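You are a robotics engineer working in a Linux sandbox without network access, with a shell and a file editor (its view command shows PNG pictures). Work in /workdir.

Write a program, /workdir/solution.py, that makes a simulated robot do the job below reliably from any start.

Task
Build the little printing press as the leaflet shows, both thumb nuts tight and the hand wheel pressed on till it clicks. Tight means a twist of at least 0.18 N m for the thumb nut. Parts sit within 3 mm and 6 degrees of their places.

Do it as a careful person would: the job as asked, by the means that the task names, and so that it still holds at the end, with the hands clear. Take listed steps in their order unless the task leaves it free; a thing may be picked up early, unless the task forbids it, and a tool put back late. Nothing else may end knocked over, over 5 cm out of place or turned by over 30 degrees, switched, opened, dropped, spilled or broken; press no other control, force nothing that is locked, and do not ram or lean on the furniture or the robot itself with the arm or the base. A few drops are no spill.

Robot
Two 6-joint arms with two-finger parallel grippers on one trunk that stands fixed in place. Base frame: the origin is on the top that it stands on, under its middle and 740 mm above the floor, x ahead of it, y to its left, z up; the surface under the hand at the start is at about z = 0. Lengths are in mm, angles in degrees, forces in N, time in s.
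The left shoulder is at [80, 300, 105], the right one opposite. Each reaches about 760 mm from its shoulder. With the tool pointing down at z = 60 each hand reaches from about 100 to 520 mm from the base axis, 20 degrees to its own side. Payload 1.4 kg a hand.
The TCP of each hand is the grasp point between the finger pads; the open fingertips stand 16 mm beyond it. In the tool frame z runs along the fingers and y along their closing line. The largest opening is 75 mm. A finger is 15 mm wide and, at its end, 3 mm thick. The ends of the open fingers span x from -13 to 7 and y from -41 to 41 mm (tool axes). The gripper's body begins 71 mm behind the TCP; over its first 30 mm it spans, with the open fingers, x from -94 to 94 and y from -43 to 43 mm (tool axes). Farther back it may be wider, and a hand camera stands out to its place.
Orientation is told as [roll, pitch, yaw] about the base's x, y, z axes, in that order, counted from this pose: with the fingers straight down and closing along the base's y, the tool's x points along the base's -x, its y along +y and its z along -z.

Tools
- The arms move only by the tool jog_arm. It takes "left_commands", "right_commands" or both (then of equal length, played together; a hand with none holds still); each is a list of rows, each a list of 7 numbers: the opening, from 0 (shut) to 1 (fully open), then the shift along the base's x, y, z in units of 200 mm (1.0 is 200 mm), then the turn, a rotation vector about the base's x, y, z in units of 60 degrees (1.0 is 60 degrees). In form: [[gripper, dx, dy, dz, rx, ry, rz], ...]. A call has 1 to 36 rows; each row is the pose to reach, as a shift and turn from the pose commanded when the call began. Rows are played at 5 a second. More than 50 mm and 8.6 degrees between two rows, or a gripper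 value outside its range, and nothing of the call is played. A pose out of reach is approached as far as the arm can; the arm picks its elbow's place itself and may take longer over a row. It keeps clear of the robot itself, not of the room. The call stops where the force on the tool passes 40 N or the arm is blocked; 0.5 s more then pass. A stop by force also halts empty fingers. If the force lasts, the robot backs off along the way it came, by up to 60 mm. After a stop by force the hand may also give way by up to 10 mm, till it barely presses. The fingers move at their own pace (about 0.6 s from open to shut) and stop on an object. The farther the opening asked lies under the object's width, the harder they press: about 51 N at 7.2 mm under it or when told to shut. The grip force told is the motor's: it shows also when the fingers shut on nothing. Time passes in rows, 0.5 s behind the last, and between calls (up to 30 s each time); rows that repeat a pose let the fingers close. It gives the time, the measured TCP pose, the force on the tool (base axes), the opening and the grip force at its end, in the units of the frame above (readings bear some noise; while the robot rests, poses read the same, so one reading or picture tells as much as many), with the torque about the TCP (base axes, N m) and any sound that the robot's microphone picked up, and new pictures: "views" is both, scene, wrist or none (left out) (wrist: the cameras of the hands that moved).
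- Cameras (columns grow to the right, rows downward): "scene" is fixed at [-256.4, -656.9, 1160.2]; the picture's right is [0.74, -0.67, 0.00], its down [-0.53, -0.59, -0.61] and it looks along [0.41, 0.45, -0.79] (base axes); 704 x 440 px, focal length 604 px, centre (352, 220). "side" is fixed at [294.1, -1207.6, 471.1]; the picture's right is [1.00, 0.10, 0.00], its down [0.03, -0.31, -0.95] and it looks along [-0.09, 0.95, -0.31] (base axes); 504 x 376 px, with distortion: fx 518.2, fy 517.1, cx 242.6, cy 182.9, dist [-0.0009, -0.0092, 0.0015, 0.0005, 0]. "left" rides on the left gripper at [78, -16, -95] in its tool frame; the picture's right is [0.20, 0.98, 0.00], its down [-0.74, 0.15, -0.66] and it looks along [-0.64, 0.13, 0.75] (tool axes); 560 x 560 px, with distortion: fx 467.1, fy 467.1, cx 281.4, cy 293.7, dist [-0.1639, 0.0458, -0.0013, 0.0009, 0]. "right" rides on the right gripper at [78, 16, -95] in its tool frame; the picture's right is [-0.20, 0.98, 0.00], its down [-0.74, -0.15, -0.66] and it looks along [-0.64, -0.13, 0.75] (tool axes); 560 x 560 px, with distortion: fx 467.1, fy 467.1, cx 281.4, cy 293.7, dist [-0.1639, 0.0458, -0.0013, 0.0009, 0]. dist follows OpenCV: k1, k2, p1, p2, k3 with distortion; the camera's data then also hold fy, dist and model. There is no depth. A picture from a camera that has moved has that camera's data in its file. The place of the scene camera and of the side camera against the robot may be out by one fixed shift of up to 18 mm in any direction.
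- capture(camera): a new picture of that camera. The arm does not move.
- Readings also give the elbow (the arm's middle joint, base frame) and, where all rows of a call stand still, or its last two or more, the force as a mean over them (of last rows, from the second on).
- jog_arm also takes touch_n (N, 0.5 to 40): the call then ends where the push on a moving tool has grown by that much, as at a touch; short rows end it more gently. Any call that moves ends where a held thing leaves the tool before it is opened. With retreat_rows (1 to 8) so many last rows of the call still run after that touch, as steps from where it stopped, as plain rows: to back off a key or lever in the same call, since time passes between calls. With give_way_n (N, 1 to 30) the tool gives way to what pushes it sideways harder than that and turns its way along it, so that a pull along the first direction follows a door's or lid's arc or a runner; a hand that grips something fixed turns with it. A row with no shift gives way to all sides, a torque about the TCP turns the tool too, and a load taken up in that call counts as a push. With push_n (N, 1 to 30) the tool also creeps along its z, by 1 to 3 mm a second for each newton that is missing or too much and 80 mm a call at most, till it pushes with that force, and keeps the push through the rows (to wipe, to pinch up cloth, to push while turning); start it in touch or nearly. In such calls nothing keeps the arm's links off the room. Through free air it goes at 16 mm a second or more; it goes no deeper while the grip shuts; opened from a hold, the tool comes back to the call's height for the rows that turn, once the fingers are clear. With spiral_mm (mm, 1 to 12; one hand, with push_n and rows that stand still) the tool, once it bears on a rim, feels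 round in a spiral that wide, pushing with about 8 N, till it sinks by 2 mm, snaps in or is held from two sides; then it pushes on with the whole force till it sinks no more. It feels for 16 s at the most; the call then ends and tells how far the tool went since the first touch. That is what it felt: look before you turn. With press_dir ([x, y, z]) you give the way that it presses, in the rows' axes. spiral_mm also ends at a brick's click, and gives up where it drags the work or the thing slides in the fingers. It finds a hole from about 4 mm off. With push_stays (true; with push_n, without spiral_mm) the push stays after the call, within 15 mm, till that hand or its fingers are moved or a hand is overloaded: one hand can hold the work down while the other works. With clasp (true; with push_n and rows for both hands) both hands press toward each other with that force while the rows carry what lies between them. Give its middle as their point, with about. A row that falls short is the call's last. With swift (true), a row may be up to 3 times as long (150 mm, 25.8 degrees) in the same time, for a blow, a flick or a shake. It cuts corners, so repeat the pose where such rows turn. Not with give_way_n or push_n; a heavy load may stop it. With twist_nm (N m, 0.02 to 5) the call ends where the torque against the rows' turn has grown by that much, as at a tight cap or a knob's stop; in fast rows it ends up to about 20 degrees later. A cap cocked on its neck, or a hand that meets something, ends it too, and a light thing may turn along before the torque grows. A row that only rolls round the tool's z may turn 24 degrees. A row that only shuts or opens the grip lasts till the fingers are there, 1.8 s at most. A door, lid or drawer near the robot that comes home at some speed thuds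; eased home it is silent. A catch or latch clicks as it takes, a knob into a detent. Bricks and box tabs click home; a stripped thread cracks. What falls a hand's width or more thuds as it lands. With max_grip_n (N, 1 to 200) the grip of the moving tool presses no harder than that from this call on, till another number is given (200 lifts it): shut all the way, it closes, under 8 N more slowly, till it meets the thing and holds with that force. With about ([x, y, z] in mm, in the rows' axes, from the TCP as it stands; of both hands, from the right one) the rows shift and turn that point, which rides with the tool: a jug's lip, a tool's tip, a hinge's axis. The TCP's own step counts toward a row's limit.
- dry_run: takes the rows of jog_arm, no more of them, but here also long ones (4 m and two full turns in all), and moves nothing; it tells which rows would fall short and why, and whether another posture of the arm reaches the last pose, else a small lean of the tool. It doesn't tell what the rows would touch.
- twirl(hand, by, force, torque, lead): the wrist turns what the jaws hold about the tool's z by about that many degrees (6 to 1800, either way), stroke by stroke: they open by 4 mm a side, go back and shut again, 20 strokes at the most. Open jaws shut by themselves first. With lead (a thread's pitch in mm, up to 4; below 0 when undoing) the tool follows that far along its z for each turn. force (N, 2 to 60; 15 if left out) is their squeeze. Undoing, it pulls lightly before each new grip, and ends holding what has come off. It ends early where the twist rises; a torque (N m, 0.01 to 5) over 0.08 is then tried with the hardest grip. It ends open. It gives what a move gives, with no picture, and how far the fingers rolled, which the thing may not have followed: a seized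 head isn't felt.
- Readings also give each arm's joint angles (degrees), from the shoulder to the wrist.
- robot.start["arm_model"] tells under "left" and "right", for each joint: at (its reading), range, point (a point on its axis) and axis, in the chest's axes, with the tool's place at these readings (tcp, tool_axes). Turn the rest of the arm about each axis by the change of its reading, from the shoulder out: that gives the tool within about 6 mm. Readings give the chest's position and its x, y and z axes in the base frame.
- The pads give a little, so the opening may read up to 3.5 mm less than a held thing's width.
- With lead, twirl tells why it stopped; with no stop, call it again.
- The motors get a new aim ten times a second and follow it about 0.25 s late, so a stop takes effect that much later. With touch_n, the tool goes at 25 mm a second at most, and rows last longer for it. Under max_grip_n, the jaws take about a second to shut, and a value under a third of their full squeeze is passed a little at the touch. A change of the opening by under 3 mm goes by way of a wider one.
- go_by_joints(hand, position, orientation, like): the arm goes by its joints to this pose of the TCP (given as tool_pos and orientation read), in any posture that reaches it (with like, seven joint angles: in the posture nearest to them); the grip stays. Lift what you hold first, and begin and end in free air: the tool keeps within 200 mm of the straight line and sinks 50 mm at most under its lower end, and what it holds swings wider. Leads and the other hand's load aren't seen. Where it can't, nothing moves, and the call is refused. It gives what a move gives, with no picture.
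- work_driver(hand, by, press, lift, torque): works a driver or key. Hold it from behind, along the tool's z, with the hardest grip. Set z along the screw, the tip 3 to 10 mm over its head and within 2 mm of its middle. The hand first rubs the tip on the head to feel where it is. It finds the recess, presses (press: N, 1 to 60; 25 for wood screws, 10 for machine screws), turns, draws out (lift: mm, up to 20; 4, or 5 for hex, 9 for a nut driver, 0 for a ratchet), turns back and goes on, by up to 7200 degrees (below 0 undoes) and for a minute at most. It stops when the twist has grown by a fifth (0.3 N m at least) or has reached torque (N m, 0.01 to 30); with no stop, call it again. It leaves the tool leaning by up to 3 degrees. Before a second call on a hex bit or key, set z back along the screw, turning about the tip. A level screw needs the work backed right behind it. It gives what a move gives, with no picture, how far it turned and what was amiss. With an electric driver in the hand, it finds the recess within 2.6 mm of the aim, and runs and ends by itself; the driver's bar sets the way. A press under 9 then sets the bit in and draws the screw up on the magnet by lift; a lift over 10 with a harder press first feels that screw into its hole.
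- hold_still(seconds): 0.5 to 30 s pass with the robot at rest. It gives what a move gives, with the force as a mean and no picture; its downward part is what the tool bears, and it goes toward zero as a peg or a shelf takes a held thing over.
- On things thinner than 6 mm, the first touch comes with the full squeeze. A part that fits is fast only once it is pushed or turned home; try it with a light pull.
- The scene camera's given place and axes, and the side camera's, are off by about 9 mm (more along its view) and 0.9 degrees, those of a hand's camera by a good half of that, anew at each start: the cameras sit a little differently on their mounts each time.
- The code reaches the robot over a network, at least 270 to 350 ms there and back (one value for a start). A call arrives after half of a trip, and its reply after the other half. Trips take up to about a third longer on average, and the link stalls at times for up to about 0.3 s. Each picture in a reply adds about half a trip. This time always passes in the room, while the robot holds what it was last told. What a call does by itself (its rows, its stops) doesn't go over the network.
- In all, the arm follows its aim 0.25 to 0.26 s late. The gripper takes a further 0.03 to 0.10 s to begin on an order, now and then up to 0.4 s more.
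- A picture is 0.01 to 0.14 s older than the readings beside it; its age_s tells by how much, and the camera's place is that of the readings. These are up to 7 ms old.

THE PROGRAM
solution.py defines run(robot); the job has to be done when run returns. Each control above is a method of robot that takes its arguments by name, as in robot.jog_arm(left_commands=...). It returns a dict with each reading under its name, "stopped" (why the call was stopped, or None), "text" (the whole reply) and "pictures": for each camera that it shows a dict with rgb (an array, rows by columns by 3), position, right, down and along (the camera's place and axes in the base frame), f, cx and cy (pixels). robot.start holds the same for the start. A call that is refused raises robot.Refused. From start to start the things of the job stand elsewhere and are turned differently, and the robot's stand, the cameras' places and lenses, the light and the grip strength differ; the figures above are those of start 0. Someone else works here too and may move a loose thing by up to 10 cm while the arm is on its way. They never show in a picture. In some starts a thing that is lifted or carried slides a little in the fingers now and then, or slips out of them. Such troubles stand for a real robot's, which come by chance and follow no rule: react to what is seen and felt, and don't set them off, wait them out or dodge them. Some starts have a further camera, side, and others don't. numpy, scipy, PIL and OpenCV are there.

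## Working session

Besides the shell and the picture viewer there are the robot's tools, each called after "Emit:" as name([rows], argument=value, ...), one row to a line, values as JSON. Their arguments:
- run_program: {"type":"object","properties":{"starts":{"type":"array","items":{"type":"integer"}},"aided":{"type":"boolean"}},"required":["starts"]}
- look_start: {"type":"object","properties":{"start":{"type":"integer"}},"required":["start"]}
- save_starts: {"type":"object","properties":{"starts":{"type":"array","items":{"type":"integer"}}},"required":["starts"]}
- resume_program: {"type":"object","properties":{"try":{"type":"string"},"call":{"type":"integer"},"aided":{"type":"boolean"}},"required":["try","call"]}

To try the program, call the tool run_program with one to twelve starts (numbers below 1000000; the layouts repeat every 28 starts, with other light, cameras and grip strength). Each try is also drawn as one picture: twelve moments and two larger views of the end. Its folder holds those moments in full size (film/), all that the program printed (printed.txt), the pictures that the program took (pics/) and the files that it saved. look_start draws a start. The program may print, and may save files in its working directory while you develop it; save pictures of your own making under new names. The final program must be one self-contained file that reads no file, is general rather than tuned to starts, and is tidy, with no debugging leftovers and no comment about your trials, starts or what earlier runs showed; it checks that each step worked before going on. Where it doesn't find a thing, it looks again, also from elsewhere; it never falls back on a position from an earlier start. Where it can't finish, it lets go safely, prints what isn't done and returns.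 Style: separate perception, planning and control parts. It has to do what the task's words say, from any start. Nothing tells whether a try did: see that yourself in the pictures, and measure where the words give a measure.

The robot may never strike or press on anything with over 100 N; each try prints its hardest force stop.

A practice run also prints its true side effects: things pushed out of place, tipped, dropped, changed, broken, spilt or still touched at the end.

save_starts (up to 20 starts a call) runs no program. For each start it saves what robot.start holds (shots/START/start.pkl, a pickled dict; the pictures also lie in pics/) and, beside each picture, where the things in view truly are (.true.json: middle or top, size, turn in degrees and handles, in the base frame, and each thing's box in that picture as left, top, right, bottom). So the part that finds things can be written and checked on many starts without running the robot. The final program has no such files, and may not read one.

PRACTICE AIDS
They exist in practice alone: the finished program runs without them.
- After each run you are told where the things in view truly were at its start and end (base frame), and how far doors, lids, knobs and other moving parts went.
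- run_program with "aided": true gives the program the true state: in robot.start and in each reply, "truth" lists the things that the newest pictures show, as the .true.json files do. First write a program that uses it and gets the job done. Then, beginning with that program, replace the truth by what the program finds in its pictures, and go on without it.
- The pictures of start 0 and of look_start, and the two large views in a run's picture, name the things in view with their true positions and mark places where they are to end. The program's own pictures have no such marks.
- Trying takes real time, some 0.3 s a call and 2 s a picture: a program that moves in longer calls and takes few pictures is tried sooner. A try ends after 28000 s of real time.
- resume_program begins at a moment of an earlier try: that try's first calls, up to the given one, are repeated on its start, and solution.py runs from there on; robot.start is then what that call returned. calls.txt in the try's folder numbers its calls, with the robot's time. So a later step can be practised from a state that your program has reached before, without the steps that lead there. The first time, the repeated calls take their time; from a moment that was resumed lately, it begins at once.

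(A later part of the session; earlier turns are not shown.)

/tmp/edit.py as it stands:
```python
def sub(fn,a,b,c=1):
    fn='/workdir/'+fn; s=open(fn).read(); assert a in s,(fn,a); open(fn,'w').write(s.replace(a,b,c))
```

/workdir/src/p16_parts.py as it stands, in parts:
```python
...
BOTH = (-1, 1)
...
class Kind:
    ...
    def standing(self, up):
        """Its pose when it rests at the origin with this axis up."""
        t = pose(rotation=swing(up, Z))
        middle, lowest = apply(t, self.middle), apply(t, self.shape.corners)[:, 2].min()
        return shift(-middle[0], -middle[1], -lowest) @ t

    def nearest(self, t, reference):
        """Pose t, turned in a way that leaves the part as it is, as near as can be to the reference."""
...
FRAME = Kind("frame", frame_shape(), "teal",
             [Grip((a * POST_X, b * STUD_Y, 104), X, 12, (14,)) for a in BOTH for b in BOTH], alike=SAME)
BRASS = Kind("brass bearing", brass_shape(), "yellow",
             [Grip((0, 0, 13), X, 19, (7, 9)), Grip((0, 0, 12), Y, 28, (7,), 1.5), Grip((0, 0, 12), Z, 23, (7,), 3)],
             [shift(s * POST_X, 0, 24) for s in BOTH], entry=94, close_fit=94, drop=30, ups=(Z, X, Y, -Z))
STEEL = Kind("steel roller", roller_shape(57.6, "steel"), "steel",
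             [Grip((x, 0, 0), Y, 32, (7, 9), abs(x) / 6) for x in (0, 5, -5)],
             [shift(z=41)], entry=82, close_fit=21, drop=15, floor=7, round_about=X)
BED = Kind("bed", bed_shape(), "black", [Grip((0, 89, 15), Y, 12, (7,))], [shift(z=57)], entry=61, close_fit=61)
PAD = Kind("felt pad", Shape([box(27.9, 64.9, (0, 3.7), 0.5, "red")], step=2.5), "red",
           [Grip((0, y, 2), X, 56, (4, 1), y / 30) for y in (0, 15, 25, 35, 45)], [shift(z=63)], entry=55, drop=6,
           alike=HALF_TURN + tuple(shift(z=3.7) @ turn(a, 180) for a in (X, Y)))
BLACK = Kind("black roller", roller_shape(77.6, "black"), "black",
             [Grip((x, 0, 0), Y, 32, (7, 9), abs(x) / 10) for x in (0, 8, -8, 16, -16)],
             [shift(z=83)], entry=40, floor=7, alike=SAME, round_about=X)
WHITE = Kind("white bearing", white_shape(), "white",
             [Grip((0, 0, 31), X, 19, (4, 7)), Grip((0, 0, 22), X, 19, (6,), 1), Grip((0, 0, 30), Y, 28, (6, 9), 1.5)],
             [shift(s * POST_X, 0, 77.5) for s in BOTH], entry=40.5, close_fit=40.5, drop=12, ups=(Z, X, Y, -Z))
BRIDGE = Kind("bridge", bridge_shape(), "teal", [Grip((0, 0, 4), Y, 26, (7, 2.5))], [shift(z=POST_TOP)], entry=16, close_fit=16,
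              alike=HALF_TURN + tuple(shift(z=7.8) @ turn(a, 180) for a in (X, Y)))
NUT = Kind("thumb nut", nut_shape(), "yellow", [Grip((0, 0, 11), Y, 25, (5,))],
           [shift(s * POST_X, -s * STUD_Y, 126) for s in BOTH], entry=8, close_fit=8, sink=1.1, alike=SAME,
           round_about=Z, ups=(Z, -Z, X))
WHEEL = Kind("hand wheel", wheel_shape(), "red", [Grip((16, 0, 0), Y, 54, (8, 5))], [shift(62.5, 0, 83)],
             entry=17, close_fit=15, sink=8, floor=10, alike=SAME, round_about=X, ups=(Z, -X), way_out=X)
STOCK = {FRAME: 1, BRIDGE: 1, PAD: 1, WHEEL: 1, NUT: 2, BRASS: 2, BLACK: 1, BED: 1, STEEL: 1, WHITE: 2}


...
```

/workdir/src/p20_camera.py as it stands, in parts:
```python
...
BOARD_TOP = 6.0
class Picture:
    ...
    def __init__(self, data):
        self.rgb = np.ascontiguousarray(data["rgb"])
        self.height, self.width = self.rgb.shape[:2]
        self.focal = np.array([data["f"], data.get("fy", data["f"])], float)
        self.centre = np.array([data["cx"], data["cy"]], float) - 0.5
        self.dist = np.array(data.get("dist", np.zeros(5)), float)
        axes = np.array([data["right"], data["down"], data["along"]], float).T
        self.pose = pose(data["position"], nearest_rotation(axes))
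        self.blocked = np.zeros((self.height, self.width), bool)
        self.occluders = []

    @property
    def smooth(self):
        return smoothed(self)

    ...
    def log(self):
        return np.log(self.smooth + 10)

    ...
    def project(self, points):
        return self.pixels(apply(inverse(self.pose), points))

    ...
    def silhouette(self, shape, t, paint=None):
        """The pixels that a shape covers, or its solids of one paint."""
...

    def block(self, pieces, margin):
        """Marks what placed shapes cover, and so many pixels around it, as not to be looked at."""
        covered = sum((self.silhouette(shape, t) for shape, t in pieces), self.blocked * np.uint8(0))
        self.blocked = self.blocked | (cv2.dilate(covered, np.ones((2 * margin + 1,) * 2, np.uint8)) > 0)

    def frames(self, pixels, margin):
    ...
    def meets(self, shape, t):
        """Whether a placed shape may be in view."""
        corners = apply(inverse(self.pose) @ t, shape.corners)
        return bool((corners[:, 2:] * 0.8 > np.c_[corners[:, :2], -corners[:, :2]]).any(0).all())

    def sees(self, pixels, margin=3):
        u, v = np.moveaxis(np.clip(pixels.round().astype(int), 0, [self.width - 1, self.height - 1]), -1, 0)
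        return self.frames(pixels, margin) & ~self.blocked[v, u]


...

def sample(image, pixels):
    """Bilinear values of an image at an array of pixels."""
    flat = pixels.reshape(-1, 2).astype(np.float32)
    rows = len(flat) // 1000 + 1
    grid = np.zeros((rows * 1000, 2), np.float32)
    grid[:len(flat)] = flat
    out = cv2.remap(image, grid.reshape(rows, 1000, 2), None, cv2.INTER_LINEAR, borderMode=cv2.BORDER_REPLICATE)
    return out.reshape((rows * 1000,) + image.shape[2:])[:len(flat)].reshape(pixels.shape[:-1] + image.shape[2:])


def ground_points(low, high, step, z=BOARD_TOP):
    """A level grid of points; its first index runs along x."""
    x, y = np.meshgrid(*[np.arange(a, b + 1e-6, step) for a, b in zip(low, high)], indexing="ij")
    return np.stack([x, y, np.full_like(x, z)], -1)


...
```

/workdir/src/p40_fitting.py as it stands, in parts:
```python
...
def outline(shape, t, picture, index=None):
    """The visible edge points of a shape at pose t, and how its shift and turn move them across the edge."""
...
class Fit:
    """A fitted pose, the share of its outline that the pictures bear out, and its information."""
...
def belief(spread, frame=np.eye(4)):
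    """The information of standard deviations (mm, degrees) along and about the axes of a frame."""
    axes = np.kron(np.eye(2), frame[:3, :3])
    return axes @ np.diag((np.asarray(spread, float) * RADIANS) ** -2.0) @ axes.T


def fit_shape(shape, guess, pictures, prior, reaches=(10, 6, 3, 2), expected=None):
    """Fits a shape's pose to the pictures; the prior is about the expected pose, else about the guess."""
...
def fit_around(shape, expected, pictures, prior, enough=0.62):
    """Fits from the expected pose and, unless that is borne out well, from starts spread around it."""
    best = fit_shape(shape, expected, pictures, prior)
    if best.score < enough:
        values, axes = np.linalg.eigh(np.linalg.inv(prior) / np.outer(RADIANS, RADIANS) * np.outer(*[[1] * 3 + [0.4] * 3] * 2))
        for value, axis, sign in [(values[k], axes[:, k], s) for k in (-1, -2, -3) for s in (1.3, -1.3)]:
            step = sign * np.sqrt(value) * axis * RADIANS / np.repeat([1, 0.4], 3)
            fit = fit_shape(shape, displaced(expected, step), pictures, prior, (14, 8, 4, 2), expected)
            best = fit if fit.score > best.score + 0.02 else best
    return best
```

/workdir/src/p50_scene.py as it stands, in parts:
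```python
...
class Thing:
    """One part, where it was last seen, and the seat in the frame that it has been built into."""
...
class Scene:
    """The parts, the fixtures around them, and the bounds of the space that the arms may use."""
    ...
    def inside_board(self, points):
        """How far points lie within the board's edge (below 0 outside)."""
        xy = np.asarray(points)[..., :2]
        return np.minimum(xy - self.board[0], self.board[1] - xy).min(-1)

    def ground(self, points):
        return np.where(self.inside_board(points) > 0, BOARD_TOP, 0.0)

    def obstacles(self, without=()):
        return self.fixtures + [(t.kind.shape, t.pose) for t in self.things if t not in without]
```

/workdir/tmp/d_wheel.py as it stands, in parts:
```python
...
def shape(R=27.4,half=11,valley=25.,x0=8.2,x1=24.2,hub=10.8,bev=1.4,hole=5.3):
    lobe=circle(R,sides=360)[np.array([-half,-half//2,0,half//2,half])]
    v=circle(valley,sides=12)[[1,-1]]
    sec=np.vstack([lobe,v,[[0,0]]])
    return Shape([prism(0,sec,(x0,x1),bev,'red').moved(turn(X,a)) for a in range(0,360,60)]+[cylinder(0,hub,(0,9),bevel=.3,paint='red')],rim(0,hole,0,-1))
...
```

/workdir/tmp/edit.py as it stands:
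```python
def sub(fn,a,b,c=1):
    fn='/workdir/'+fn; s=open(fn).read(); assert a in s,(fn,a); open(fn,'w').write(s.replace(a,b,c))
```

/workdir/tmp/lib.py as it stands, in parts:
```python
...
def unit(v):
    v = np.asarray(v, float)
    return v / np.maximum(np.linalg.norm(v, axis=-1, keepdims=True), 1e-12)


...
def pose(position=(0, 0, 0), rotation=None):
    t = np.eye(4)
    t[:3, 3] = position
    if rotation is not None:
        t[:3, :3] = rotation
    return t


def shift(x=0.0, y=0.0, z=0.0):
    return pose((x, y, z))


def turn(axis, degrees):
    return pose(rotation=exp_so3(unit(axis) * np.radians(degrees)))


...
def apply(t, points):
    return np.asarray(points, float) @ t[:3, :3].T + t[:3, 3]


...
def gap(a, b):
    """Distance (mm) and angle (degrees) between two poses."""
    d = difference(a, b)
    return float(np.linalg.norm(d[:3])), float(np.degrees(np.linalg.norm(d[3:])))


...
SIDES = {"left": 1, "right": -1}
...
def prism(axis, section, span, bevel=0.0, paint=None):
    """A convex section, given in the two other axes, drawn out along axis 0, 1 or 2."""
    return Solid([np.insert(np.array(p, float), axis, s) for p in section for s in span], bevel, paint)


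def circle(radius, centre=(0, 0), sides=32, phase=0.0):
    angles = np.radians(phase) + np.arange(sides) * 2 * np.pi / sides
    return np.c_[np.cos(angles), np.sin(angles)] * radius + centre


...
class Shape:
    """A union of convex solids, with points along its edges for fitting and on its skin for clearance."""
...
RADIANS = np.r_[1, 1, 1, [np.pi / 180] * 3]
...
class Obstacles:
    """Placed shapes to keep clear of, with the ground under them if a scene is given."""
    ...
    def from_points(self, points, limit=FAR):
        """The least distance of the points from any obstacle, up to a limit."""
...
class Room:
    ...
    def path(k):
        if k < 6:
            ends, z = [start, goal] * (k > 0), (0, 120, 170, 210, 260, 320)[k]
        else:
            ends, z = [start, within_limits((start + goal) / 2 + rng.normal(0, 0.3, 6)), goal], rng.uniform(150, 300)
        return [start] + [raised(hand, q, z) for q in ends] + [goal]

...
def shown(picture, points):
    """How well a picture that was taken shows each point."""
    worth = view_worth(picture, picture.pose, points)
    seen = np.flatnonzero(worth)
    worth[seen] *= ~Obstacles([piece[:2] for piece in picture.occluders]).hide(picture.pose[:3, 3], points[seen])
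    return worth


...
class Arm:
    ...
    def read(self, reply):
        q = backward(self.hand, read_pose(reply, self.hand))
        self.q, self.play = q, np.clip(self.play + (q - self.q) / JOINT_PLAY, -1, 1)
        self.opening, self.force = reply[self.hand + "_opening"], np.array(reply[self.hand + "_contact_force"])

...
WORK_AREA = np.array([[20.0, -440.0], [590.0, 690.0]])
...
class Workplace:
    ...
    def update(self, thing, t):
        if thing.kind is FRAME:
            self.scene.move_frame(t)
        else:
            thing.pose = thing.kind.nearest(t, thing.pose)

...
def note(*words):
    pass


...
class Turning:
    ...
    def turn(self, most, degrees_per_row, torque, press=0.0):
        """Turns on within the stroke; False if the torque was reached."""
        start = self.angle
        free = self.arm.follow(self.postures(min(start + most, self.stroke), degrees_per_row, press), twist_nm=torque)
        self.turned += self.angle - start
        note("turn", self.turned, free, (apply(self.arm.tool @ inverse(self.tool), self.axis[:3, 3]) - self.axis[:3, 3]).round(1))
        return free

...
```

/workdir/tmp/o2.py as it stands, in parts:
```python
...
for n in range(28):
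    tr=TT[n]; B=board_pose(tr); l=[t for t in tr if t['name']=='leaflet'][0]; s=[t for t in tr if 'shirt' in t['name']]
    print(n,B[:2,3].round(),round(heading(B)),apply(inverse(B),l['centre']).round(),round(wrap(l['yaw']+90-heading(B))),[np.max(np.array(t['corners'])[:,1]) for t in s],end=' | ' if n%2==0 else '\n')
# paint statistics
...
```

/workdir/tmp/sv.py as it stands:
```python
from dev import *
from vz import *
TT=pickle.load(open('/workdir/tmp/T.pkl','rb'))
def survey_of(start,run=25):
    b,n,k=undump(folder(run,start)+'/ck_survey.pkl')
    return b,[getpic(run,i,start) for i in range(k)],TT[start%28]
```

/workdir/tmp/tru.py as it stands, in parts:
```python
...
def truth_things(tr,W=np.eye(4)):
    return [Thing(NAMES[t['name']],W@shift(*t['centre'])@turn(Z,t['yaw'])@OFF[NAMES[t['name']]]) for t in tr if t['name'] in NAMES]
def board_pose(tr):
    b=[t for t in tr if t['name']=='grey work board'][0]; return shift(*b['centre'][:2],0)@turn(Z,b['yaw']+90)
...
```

```bash
cd /workdir/tmp && python3 - <<'E'
s=open('o2.py').read()
s=s.replace("l=[t for t in tr if t['name']=='leaflet'][0];","l=([t for t in tr if t['name']=='leaflet']+[dict(centre=[0,0,0],yaw=0)])[0];").replace("[np.max(np.array(t['corners'])[:,1]) for t in s]","[int(np.max(np.array(t['corners'])[:,1])) for t in s]")
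open('o2.py','w').write(s)
E
python3 o2.py
```

```text
0 [396.  17.] -1 [158.  -0. 139.] 0 [-610] | 1 [459. 121.] 1 [159.   1. 139.] 0 [-460]
2 [396. 258.] 0 [-396. -258.    0.] 90 [-410] | 3 [430. 104.] 3 [158.  -0. 139.] 0 [-610]
4 [476. 131.] 0 [158.  -1. 139.] 0 [-510] | 5 [431. 189.] 1 [158.  -1. 139.] 0 [-510]
6 [392. 133.] 0 [159.   1. 139.] 0 [] | 7 [473.  98.] 0 [159.   0. 139.] 0 []
8 [473. 148.] 0 [159.   0. 139.] 0 [-510] | 9 [404. 293.] 2 [159.  -2. 139.] 0 [-410]
10 [434.  67.] 3 [159.  -0. 139.] 0 [-560] | 11 [479. 173.] 0 [159.   0. 139.] 0 [-510]
12 [473. 141.] 0 [159.  -1. 139.] 0 [-510] | 13 [453. 177.] 1 [158.  -1. 139.] 0 [-510]
14 [448. 136.] -2 [159.   1. 139.] 0 [-510] | 15 [460. 198.] 0 [-460. -198.    0.] 90 [-460]
16 [435. 184.] -2 [159.  -1. 139.] 0 [-510] | 17 [439. 153.] -4 [159.   0. 139.] 0 [-410]
18 [461.  52.] -2 [158.  -0. 139.] 0 [-610] | 19 [423. 198.] 0 [159.   0. 139.] 0 [-460]
20 [425.  83.] -1 [159.  -0. 139.] 0 [-510] | 21 [443. 183.] 4 [158.  -0. 139.] 0 [-410]
22 [429. 135.] 3 [159.  -0. 139.] 0 [-510] | 23 [473. 148.] 0 [159.   0. 139.] 0 [-510]
24 [445. 176.] 2 [159.   0. 139.] 0 [-510] | 25 [422. 110.] -1 [158.   1. 139.] 0 [-460]
26 [473. 198.] 0 [159.   0. 139.] 0 [-460] | 27 [448. 171.] -3 [158.   1. 139.] 0 [-510]
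('brass bearing', 'yellow') 121 [0.19 0.27 0.35] [-1.06 -0.86 -0.63] [-0.86 -0.55  0.37]
('bed', 'black') 60 [-0.06  0.    0.04] [-0.01  0.02  0.04] [-0.84 -0.61 -0.44]
('felt pad', 'red') 73 [0.7  0.76 0.8 ] [-0.15 -0.13 -0.11] [-0.28 -0.08 -0.01]
('frame', 'teal') 74 [-0.6  -0.42 -0.23] [0.04 0.06 0.09] [-0.57 -0.35  0.05]
('frame', 'yellow') 54 [-0.63 -0.37  0.13] [-0.85  0.03  0.08] [-0.69 -0.45  0.15]
('steel roller', 'steel') 43 [-0.02  0.02  0.07] [-0.09 -0.05 -0.01] [-0.13  0.08  0.27]
('thumb nut', 'yellow') 123 [0.13 0.18 0.21] [-1.3  -1.03 -0.61] [-0.18  0.22  0.4 ]
('white bearing', 'white') 110 [0.02 0.05 0.08] [-0.08 -0.05 -0.01] [-0.1   0.35  0.74]
('bridge', 'teal') 61 [-0.52 -0.43 -0.23] [0.03 0.06 0.09] [-0.28 -0.12  0.12]
('hand wheel', 'red') 57 [0.9  1.   1.07] [-0.07 -0.05 -0.02] [-0.72 -0.36 -0.22]
('black roller', 'black') 53 [0.   0.02 0.04] [0.   0.02 0.04] [-0.81 -0.64 -0.46]
```

```bash
cd /workdir && python3 - <<'E'
import sys; sys.path.insert(0,'tmp')
from edit import sub
sub('src/p20_camera.py','''        self.occluders = []

    @property
    def smooth''','''        self.occluders = []
        self.grey = np.zeros(3)         # the log colour that the board has for this camera

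    @property
    def smooth''')
sub('src/p20_camera.py','''    def block(self, pieces, margin):
        """Marks what placed shapes cover, and so many pixels around it, as not to be looked at."""
        covered = sum((self.silhouette(shape, t) for shape, t in pieces), self.blocked * np.uint8(0))
        self.blocked = self.blocked | (cv2.dilate(covered, np.ones((2 * margin + 1,) * 2, np.uint8)) > 0)
''','''    def covered(self, pieces, margin):
        """The pixels that placed shapes cover, and so many around them."""
        mask = sum((self.silhouette(shape, t) for shape, t, *_ in pieces), self.blocked * np.uint8(0))
        return cv2.dilate(mask, np.ones((2 * margin + 1,) * 2, np.uint8)) > 0

    def block(self, pieces, margin):
        self.blocked = self.blocked | self.covered(pieces, margin)
''')
sub('src/p20_camera.py','''def sample(image, pixels):''','''def ramp(values, none, full):
    return np.clip((values - none) / (full - none), 0, 1)


def sample(image, pixels):''')
sub('src/p40_fitting.py','''        values, axes = np.linalg.eigh(np.linalg.inv(prior) / np.outer(RADIANS, RADIANS) * np.outer(*[[1] * 3 + [0.4] * 3] * 2))
        for value, axis, sign in [(values[k], axes[:, k], s) for k in (-1, -2, -3) for s in (1.3, -1.3)]:
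            step = sign * np.sqrt(value) * axis * RADIANS / np.repeat([1, 0.4], 3)
''','''        units = RADIANS * np.repeat([1, 2.5], 3)
        values, axes = np.linalg.eigh(np.linalg.inv(prior) / np.outer(units, units))
        for k, times in itertools.product((-1, -2, -3), (1.3, -1.3)):
            step = times * np.sqrt(values[k]) * axes[:, k] * units
''')
E
cat > src/p55_finding.py <<'E'
# =============================================================================
# PERCEPTION: finding the board, the leaflet and the parts
# =============================================================================

BOARD_SIZE = np.array([540.0, 920.0])
LEAFLET_WIDTH = 420.0
LEAFLET = Shape([prism(1, [(-3, 0), (210, 0), (140, 270), (125, 270)], (-215, 215))], step=5000)
ORIENTATIONS = 8
FOUND, SURELY_FOUND = 0.4, 0.6


def agreed(pictures, image_of, points, share):
    """What the pictures show at some points: the value that this share of the free views stays under, or NaN."""
    layers = np.full((len(pictures),) + points.shape[:-1], np.nan, np.float32)
    for layer, picture in zip(layers, pictures):
        pixels, offsets = picture.project(points), picture.pose[:3, 3] - points
        free = picture.sees(pixels) & (unit(offsets)[..., 2] > 0.4) & (np.linalg.norm(offsets, axis=-1) < 750)
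        if free.any():
            free[free] = sample(picture.covered(picture.occluders, 3).astype(np.uint8), pixels[free]) == 0
            layer[free] = sample(image_of(picture), pixels[free])
    rank = share * np.maximum(np.isfinite(layers).sum(0) - 1, 0)
    return np.take_along_axis(np.sort(layers, axis=0), rank.astype(int)[None], 0)[0]


def find_board_and_leaflet(pictures):
    """The board's lowest and highest corner and the leaflet's foot, from the steps in the ground's brightness."""
    step = 2.0
    points = ground_points((0, -620), (860, 900), step)
    light = agreed(pictures, lambda p: p.log.mean(2), points, 0.5)
    rises = [np.nan_to_num(np.clip(ndimage.gaussian_filter1d(light, 0.8, axis, order=1), -0.08, 0.08)) for axis in (0, 1)]
    edges = np.zeros(light.shape)
    for axis, (length, half) in enumerate(zip(BOARD_SIZE[::-1], BOARD_SIZE / 2)):
        along = ndimage.uniform_filter1d(rises[axis], int(length / step), 1 - axis, mode="constant")
        edges += sum(s * ndimage.shift(along, -s * half / step * np.eye(2)[axis], order=1) for s in BOTH)
    i, j = np.unravel_index(np.argmax(edges), edges.shape)
    centre = points[i, j, :2]
    foot = ndimage.uniform_filter1d(rises[0], int(LEAFLET_WIDTH / step), 1)
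    foot[(np.abs(points[..., :2] - centre) > BOARD_SIZE / 2 - 40).any(-1)] = 0
    near = np.argmax(foot.max(1))
    return np.array([centre - BOARD_SIZE / 2, centre + BOARD_SIZE / 2]), points[near, np.argmax(foot[near])]


def board_grey(pictures, board):
    points = ground_points(*board, 20).reshape(-1, 3)
    return np.array([np.nanmedian(agreed(pictures, lambda p: p.log[..., k], points, 0.5)) for k in range(3)])


def paint_shares(picture, paint):
    """How much each pixel looks like a paint, from 0 to 1."""
    colour = picture.log - picture.grey.astype(np.float32)
    red, blue, light = colour[..., 0] - colour[..., 1], colour[..., 2] - colour[..., 1], colour.mean(2)
    hues = dict(teal=ramp(-red, 0.1, 0.22), red=ramp(red, 0.4, 0.55), yellow=ramp(-blue, 0.42, 0.6))
    if paint in hues:
        return hues[paint]
    dark = ramp(-light, 0.22, 0.42)
    return (1 - np.max(list(hues.values()), 0)) * (dark if paint == "black" else 1 - dark)


def paint_match(kind, t, pictures):
    """The share of a placed part's main paint that the pictures bear out."""
    shares = [paint_shares(p, kind.colour)[(p.silhouette(kind.shape, t, kind.colour) > 0) & ~p.blocked] for p in pictures]
    return max((float(s.mean()) for s in shares if len(s) > 30), default=0.0)


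def gradients(picture):
    """The three entries of each pixel's structure tensor; a change of colour counts more than one of brightness."""
    level = cv2.blur(picture.smooth.mean(2), (9, 9)) + 20
    changes = [cv2.Sobel(picture.smooth, -1, *order, scale=1 / 8) for order in ((1, 0), (0, 1))]
    greys = [c.mean(2, keepdims=True) for c in changes]
    u, v = (np.dstack([grey, 1.7 * (c - grey)]) / level[..., None] for c, grey in zip(changes, greys))
    return (u * u).sum(2), (u * v).sum(2), (v * v).sum(2)


def clutter(picture):
    """How much each pixel's surroundings hold edges of more than one direction, from 0 to 1."""
    uu, uv, vv = gradients(picture)
    limit = ramp(np.sqrt(uu + vv), 0.012, 0.04) / (uu + vv + 1e-9)
    uu, uv, vv = (cv2.GaussianBlur(g * limit, (0, 0), 10) for g in (uu, uv, vv))
    return ramp((uu + vv) / 2 - np.hypot((uu - vv) / 2, uv), 0, 0.12)


@lru_cache(maxsize=16)
def oriented_edges(picture, reach):
    """For each pixel and direction: how clear an edge of that direction lies within so many pixels."""
    uu, uv, vv = gradients(picture)
    strength = np.maximum(np.sqrt(uu + vv) - 0.008, 0)
    worth = strength / (strength + 0.015) / (np.hypot(uu - vv, 2 * uv) + 1e-9)
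    disc = cv2.getStructuringElement(cv2.MORPH_ELLIPSE, (2 * reach - 1,) * 2)
    layers = []
    for twice in np.arange(ORIENTATIONS) * 2 * np.pi / ORIENTATIONS:
        agreeing = np.maximum((uu - vv) * float(np.cos(twice)) + 2 * uv * float(np.sin(twice)), 0) * worth
        layers.append(cv2.GaussianBlur(cv2.dilate(agreeing, disc), (0, 0), 0.6 * reach))
    layers = np.dstack(layers)
    return (120 * (layers - 0.6 * layers.mean(2, keepdims=True))).astype(np.int8)


def best_views(pictures, points, count):
    """The pictures that show some points best, from different sides."""
    worth = np.array([shown(p, points).mean() for p in pictures])
    sides, chosen = unit([p.pose[:3, 3] - points.mean(0) for p in pictures]), []
    while len(chosen) < count and worth.max() > 0.03:
        k = int(np.argmax(worth))
        chosen.append(pictures[k])
        worth *= 1 - 0.6 * np.exp((sides @ sides[k] - 1) / 0.06)
        worth[k] = 0
    return chosen


def resting_poses(kind, scene, centre, tilted):
    """The poses about a point in which a part can lie: level, leaning on the board's edge or, if asked, on anything."""
    tilts = [np.eye(4)]
    if tilted:
        tilts += [turn(apply(turn(Z, a), X), 22 if kind.radius < 40 else 7) for a in range(0, 360, 60)]
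    elif kind.radius < 40 and abs(scene.inside_board(centre)) < kind.radius:
        inward = np.array([scene.inside_board(centre + axis) - scene.inside_board(centre - axis) for axis in (X, Y, Z)])
        tilts += [turn(np.cross(inward, Z), a) for a in (20, 40)]
    poses, seen = [], np.zeros((1, 4, 4))
    for up, yaw in itertools.product(kind.ups, np.arange(0, 360, 15 if kind.radius < 40 else 6)):
        level = turn(Z, yaw) @ kind.standing(up)
        if np.abs(seen - level).max((1, 2)).min() > 0.1:
            seen = np.vstack([seen, level @ kind.symmetries])
            poses += [tilt @ level for tilt in tilts]
    return [shift(*centre[:2] - apply(t, kind.middle)[:2], -apply(t, kind.shape.corners)[:, 2].min()) @ t for t in poses]


def outline_scores(shape, t, shifts, picture, tolerance):
    """How well a picture bears out a shape's contour after each of some shifts, and the weight of that."""
    line = outline(shape, t, picture)
    picks = np.flatnonzero(line.contour)
    if len(picks) < 8:
        return 0.0, 0.0
    picks = picks[::len(picks) // 60 + 1]
    reach = max(1, round(tolerance * picture.focal[0] / np.linalg.norm(picture.pose[:3, 3] - line.points.mean(0))))
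    directions = np.round(np.arctan2(*line.normal[picks].T[::-1]) / np.pi * ORIENTATIONS).astype(int) % ORIENTATIONS
    pixels = picture.project(line.points[picks] + shifts[:, None])
    u, v = np.moveaxis(np.clip(pixels.round().astype(int), 0, [picture.width - 1, picture.height - 1]), -1, 0)
    return oriented_edges(picture, reach)[v, u, directions].mean(1) / 120, np.sqrt(line.contour.sum())


def spot(kind, scene, centre, radius, pictures, without=(), tilted=False):
    """The pose of a part within a radius of a point that the pictures bear out best."""
    step = 2.0 if kind.radius < 40 else 4.0
    centre = np.r_[centre[:2], scene.ground(centre)]
    views = best_views(pictures, centre + np.c_[circle(0.6 * kind.radius, sides=6), np.full(6, 12)], 5)
    across = np.arange(-radius, radius + 0.1, step)
    heights = centre[2] + np.array([0, 8] if kind.radius > 40 else [0])
    shifts = np.array(list(itertools.product(across, across, heights - centre[2])))
    guesses = []
    for t in resting_poses(kind, scene, centre, tilted):
        t = shift(z=centre[2]) @ t
        scores = [outline_scores(kind.shape, t, shifts, p, 0.7 * step) for p in views[:3]]
        total = sum(score * weight for score, weight in scores) / (sum(weight for _, weight in scores) + 2)
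        if np.ndim(total):
            guesses.append((total.max(), pose(shifts[np.argmax(total)]) @ t))
    others, best = Obstacles(scene.obstacles(without)), Fit(pose(centre))
    prior = belief((6, 6, 4, 8, 8, 10) if kind.radius < 40 else (8, 8, 6, 6, 6, 6))
    for _, t in sorted(guesses, key=lambda guess: -guess[0])[:8 if kind.radius < 40 else 3]:
        fit = fit_shape(kind.shape, t, views, prior, (6, 4, 3, 2) if kind.radius < 40 else (16, 10, 6, 3, 2))
        if fit.score > best.score and others.from_points(apply(fit.pose, kind.shape.skin), 1) > -4:
            fit.score *= ramp(paint_match(kind, fit.pose, views), 0.1, 0.5)
            best = max(best, fit, key=lambda f: f.score)
    return best


def likely_places(kind, pictures, area, count):
    """The places in an area where the pictures show most of a part's colour, or of edges if it has none."""
    step, hued = 4.0, kind.colour in ("teal", "red", "yellow")
    points = ground_points(*area, step, BOARD_TOP + 10)
    cue = agreed(pictures, (lambda p: paint_shares(p, kind.colour)) if hued else clutter, points, 0.35)
    cue = cv2.GaussianBlur(np.nan_to_num(cue), (0, 0), 0.45 * kind.radius / step)
    while count and cue.max() > 0.04:
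        place = points[np.unravel_index(np.argmax(cue), cue.shape)]
        cue[np.linalg.norm(points - place, axis=-1) < 0.6 * kind.radius + 12] = 0
        count -= 1
        yield place


def find_parts(wanted, scene, pictures, area):
    """Adds to the scene those of the wanted kinds that the pictures show in an area; returns the things."""
    found = []
    for kinds in SEARCH_ORDER:
        missing = [kind for kind in wanted if kind in kinds]
        if not missing:
            continue
        scene.cast_on(pictures)
        candidates = []
        for place in likely_places(kinds[0], pictures, area, 12):
            radius = 12 if kinds[0].radius < 40 else 0.4 * kinds[0].radius + 10
            fit, kind = max(((spot(kind, scene, place, radius, pictures), kind) for kind in kinds), key=lambda f: f[0].score)
            note("spot", kind.name, place, fit.score, fit.support, apply(fit.pose, kind.middle))
            candidates.append((fit.score, Thing(kind, fit.pose)))
            if len(choose(candidates, missing, SURELY_FOUND)) == len(missing):
                break
        things = choose(candidates, missing, FOUND)
        scene.things += things
        found += things
    return found


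def choose(candidates, wanted, least):
    """The best of some scored things that are wanted and lie apart."""
    chosen, wanted = [], list(wanted)
    for score, thing in sorted(candidates, key=lambda candidate: -candidate[0]):
        apart = all(np.linalg.norm(thing.middle - other.middle) > 18 for other in chosen)
        if score > least and thing.kind in wanted and apart:
            wanted.remove(thing.kind)
            chosen.append(thing)
    return chosen
E
python3 - <<'E'
import sys; sys.path.insert(0,'/workdir/tmp')
from edit import sub
sub('src/p16_parts.py','''STOCK = {FRAME: 1, BRIDGE: 1, PAD: 1, WHEEL: 1, NUT: 2, BRASS: 2, BLACK: 1, BED: 1, STEEL: 1, WHITE: 2}
''','''STOCK = [FRAME, BRASS, BRASS, STEEL, BED, PAD, BLACK, WHITE, WHITE, BRIDGE, NUT, NUT, WHEEL]
SEARCH_ORDER = [(FRAME,), (BRIDGE,), (PAD,), (WHEEL,), (BRASS, NUT), (BED,), (BLACK, STEEL), (WHITE,)]
''')
sub('src/p50_scene.py','''    def obstacles(self, without=()):''','''    def cast_on(self, pictures, without=()):
        """Notes in each picture what may hide other things in it."""
        for picture in pictures:
            pieces = [(shape, t, 0.0) for shape, t in self.obstacles(without) if picture.meets(shape, t)]
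            picture.occluders = picture.body + pieces

    def obstacles(self, without=()):''')
E
python3 build.py
cat > tmp/f1.py <<'E'
from sv import *
from multiprocessing import Pool
V='-v' in sys.argv
lib.note=(lambda *a:print('   ',*[round(x,2) if isinstance(x,float) else x.round() if isinstance(x,np.ndarray) else x for x in a])) if V else (lambda *a:None)
def prepare(s,run=25):
    b,P,tr=survey_of(s,run)
    for p in P: p.body=p.occluders
    sc=Scene(); sc.board,foot=find_board_and_leaflet(P); sc.fixtures=[(LEAFLET,pose(foot))]; sc.cast_on(P)
    for h in SIDES:
        mine=[p for p in P if p.hand==h]; g=board_grey(mine,sc.board)
        for p in mine: p.grey=g
    return b,P,tr,sc,foot
def one(s):
    t0=time.time(); b,P,tr,sc,foot=prepare(s); B=b.W@board_pose(tr); out=f'{s} board{sc.board.mean(0)-B[:2,3]} foot{foot[:2]-B[:2,3]} {time.time()-t0:.0f}s\n'
    scores={}; ch=lib.choose
    def choose(c,w,l): scores.update({id(t):x for x,t in c}); return ch(c,w,l)
    lib.choose=choose
    found=find_parts(STOCK,sc,P,WORK_AREA); lib.choose=ch; T=truth_things(tr,b.W)
    for t in found:
        ts=[x for x in T if x.kind is t.kind]; x=min(ts,key=lambda x:np.linalg.norm(x.middle-t.middle))
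        out+=' %s:%.2f/%.0f/%.0f'%(t.kind.name[:5],scores[id(t)],np.linalg.norm(x.middle-t.middle),gap(t.kind.nearest(t.pose,x.pose),x.pose)[1])
    return out+' N=%d %.0fs'%(len(found),time.time()-t0)
if __name__=='__main__':
    S=[int(a) for a in sys.argv[1:] if a[0]!='-']
    with Pool(1 if V else 2) as p:
        for o in p.imap(one,S): print(o,flush=True)
E
cd tmp; export OMP_NUM_THREADS=1; python3 f1.py 56 -v
```

```text
56 board[-2.7  2. ] foot[67.3  2. ] 6s
 frame:0.74/1/0 bridg:0.81/1/0 felt :0.76/2/0 hand :0.69/1/0 thumb:0.80/2/41 brass:0.79/1/26 brass:0.79/3/0 thumb:0.76/1/1 white:0.73/1/0 N=9 137s
```

```bash
cd /workdir/tmp; export OMP_NUM_THREADS=1; cat > f2.py <<'E'
import sys; sys.argv.append('-v')
from f1 import *
import cProfile,pstats
pr=cProfile.Profile(); print(pr.runcall(one,int(sys.argv[1])))
if '-p' in sys.argv: pstats.Stats(pr).sort_stats('cumtime').print_stats(22)
E
python3 f2.py 56 -p | cut -c1-150
```

```text
    spot frame [284.  60.  16.] 0.74 3578 [288.  58.  72.]
    spot bridge [ 376. -324.   16.] 0.81 1864 [ 375. -335.   18.]
    spot felt pad [344. 256.  16.] 0.76 1079 [345. 255.  16.]
    spot hand wheel [ 252. -388.   16.] 0.69 1051 [ 251. -381.   33.]
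    spot thumb nut [ 320. -424.   16.] 0.76 606 [ 317. -423.   14.]
    spot thumb nut [ 104. -112.   16.] 0.8 700 [ 106. -112.   10.]
    spot brass bearing [284. 444.  16.] 0.79 1692 [285. 444.  17.]
    spot brass bearing [104. -24.  16.] 0.79 1487 [104. -23.  14.]
    spot bed [ 588. -140.   16.] 0.0 0 [ 588. -140.   17.]
    spot bed [ 512. -136.   16.] 0.0 0 [ 512. -136.   17.]
    spot bed [488. 128.  16.] 0.0 0 [488. 128.  17.]
    spot bed [552. -72.  16.] 0.0 0 [552. -72.  17.]
    spot bed [588. 172.  16.] 0.0 0 [588. 172.  17.]
    spot bed [476. -68.  16.] 0.0 0 [476. -68.  17.]
    spot bed [488.  52.  16.] 0.0 0 [488.  52.  17.]
    spot bed [ 548. -204.   16.] 0.0 0 [ 548. -204.   17.]
    spot bed [516. 200.  16.] 0.0 0 [516. 200.  17.]
    spot bed [548.   4.  16.] 0.0 0 [548.   4.  17.]
    spot bed [ 452. -180.   16.] 0.0 0 [ 452. -180.   17.]
    spot bed [556.  96.  16.] 0.0 0 [556.  96.  17.]
    spot black roller [ 552. -136.   16.] 0.0 0 [ 562. -136.    6.]
    spot black roller [ 500. -148.   16.] 0.0 0 [ 510. -148.    6.]
    spot black roller [ 588. -176.   16.] 0.0 0 [ 598. -176.    6.]
    spot black roller [480.  84.  16.] 0.0 0 [490.  84.   6.]
    spot black roller [516. -96.  16.] 0.0 0 [526. -96.   6.]
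    spot black roller [472. 152.  16.] 0.0 0 [482. 152.   6.]
    spot black roller [588. 172.  16.] 0.0 0 [598. 172.   6.]
    spot black roller [480. -36.  16.] 0.0 0 [490. -36.   6.]
    spot black roller [588. -96.  16.] 0.0 0 [598. -96.   6.]
    spot black roller [588.   4.  16.] 0.0 0 [598.   4.   6.]
    spot black roller [ 536. -188.   16.] 0.0 0 [ 546. -188.    6.]
    spot black roller [536. 160.  16.] 0.0 0 [546. 160.   6.]
    spot white bearing [ 556. -132.   16.] 0.0 0 [ 556. -132.   26.]
    spot white bearing [ 516. -144.   16.] 0.0 0 [ 516. -144.   26.]
    spot white bearing [ 488. -152.   16.] 0.0 0 [ 488. -152.   26.]
    spot white bearing [ 584. -132.   16.] 0.0 0 [ 584. -132.   26.]
    spot white bearing [480. -40.  16.] 0.0 0 [480. -40.  26.]
    spot white bearing [ 556. -160.   16.] 0.0 0 [ 556. -160.   26.]
    spot white bearing [472.  80.  16.] 0.0 0 [472.  80.  26.]
    spot white bearing [460. 160.  16.] 0.0 0 [460. 160.  26.]
    spot white bearing [ 532. -116.   16.] 0.0 0 [ 532. -116.   26.]
    spot white bearing [196. 164.  16.] 0.34 1105 [191. 166.  16.]
    spot white bearing [588. 172.  16.] 0.0 0 [588. 172.  26.]
    spot white bearing [ 228. -300.   16.] 0.73 1232 [ 228. -312.   26.]
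56 board[-2.7  2. ] foot[67.3  2. ] 7s
 frame:0.74/1/0 bridg:0.81/1/0 felt :0.76/2/0 hand :0.69/1/0 thumb:0.80/2/41 brass:0.79/1/26 brass:0.79/3/0 thumb:0.76/1/1 white:0.73/1/0 N=9 144s
         7337209 function calls (7329889 primitive calls) in 143.680 seconds

   Ordered by: cumulative time
   List reduced from 403 to 22 due to restriction <22>

   ncalls  tottime  percall  cumtime  percall filename:lineno(function)
        1    0.000    0.000  143.717  143.717 /workdir/tmp/f1.py:13(one)
        1    0.002    0.002  136.358  136.358 /workdir/tmp/lib.py:1205(find_parts)
 7360/314    0.017    0.000  112.309    0.358 {built-in method builtins.max}
      104    0.003    0.000  112.307    1.080 /workdir/tmp/lib.py:1216(<genexpr>)
       60    0.241    0.004  112.304    1.872 /workdir/tmp/lib.py:1167(spot)
     5127    5.502    0.001   73.167    0.014 /workdir/tmp/lib.py:1153(outline_scores)
     8101    7.742    0.001   60.163    0.007 /workdir/tmp/lib.py:865(outline)
    83900    0.853    0.000   34.833    0.000 /workdir/tmp/lib.py:296(hides)
    83900   19.907    0.000   32.022    0.000 /workdir/tmp/lib.py:288(first_hit)
       15    1.043    0.070   30.462    2.031 /workdir/tmp/lib.py:1039(agreed)
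      150    0.833    0.006   28.467    0.190 /workdir/tmp/lib.py:936(fit_shape)
       52    0.041    0.001   23.840    0.458 /workdir/tmp/lib.py:1192(likely_places)
   323116   19.782    0.000   19.782    0.000 {method 'reduce' of 'numpy.ufunc' objects}
    13405    0.129    0.000   17.636    0.001 /workdir/tmp/lib.py:537(project)
      157    0.787    0.005   15.270    0.097 /workdir/tmp/lib.py:1092(gradients)
    22741   11.063    0.000   13.289    0.001 /workdir/tmp/lib.py:526(pixels)
       90    0.700    0.008   12.831    0.143 /workdir/tmp/lib.py:1101(clutter)
       67    2.702    0.040   12.537    0.187 /workdir/tmp/lib.py:1109(oriented_edges)
   167853   12.072    0.000   12.072    0.000 {method 'reduceat' of 'numpy.ufunc' objects}
    28007    0.114    0.000    9.953    0.000 {method 'mean' of 'numpy.ndarray' objects}
   218675    8.551    0.000    8.730    0.000 /workdir/tmp/lib.py:68(apply)
```

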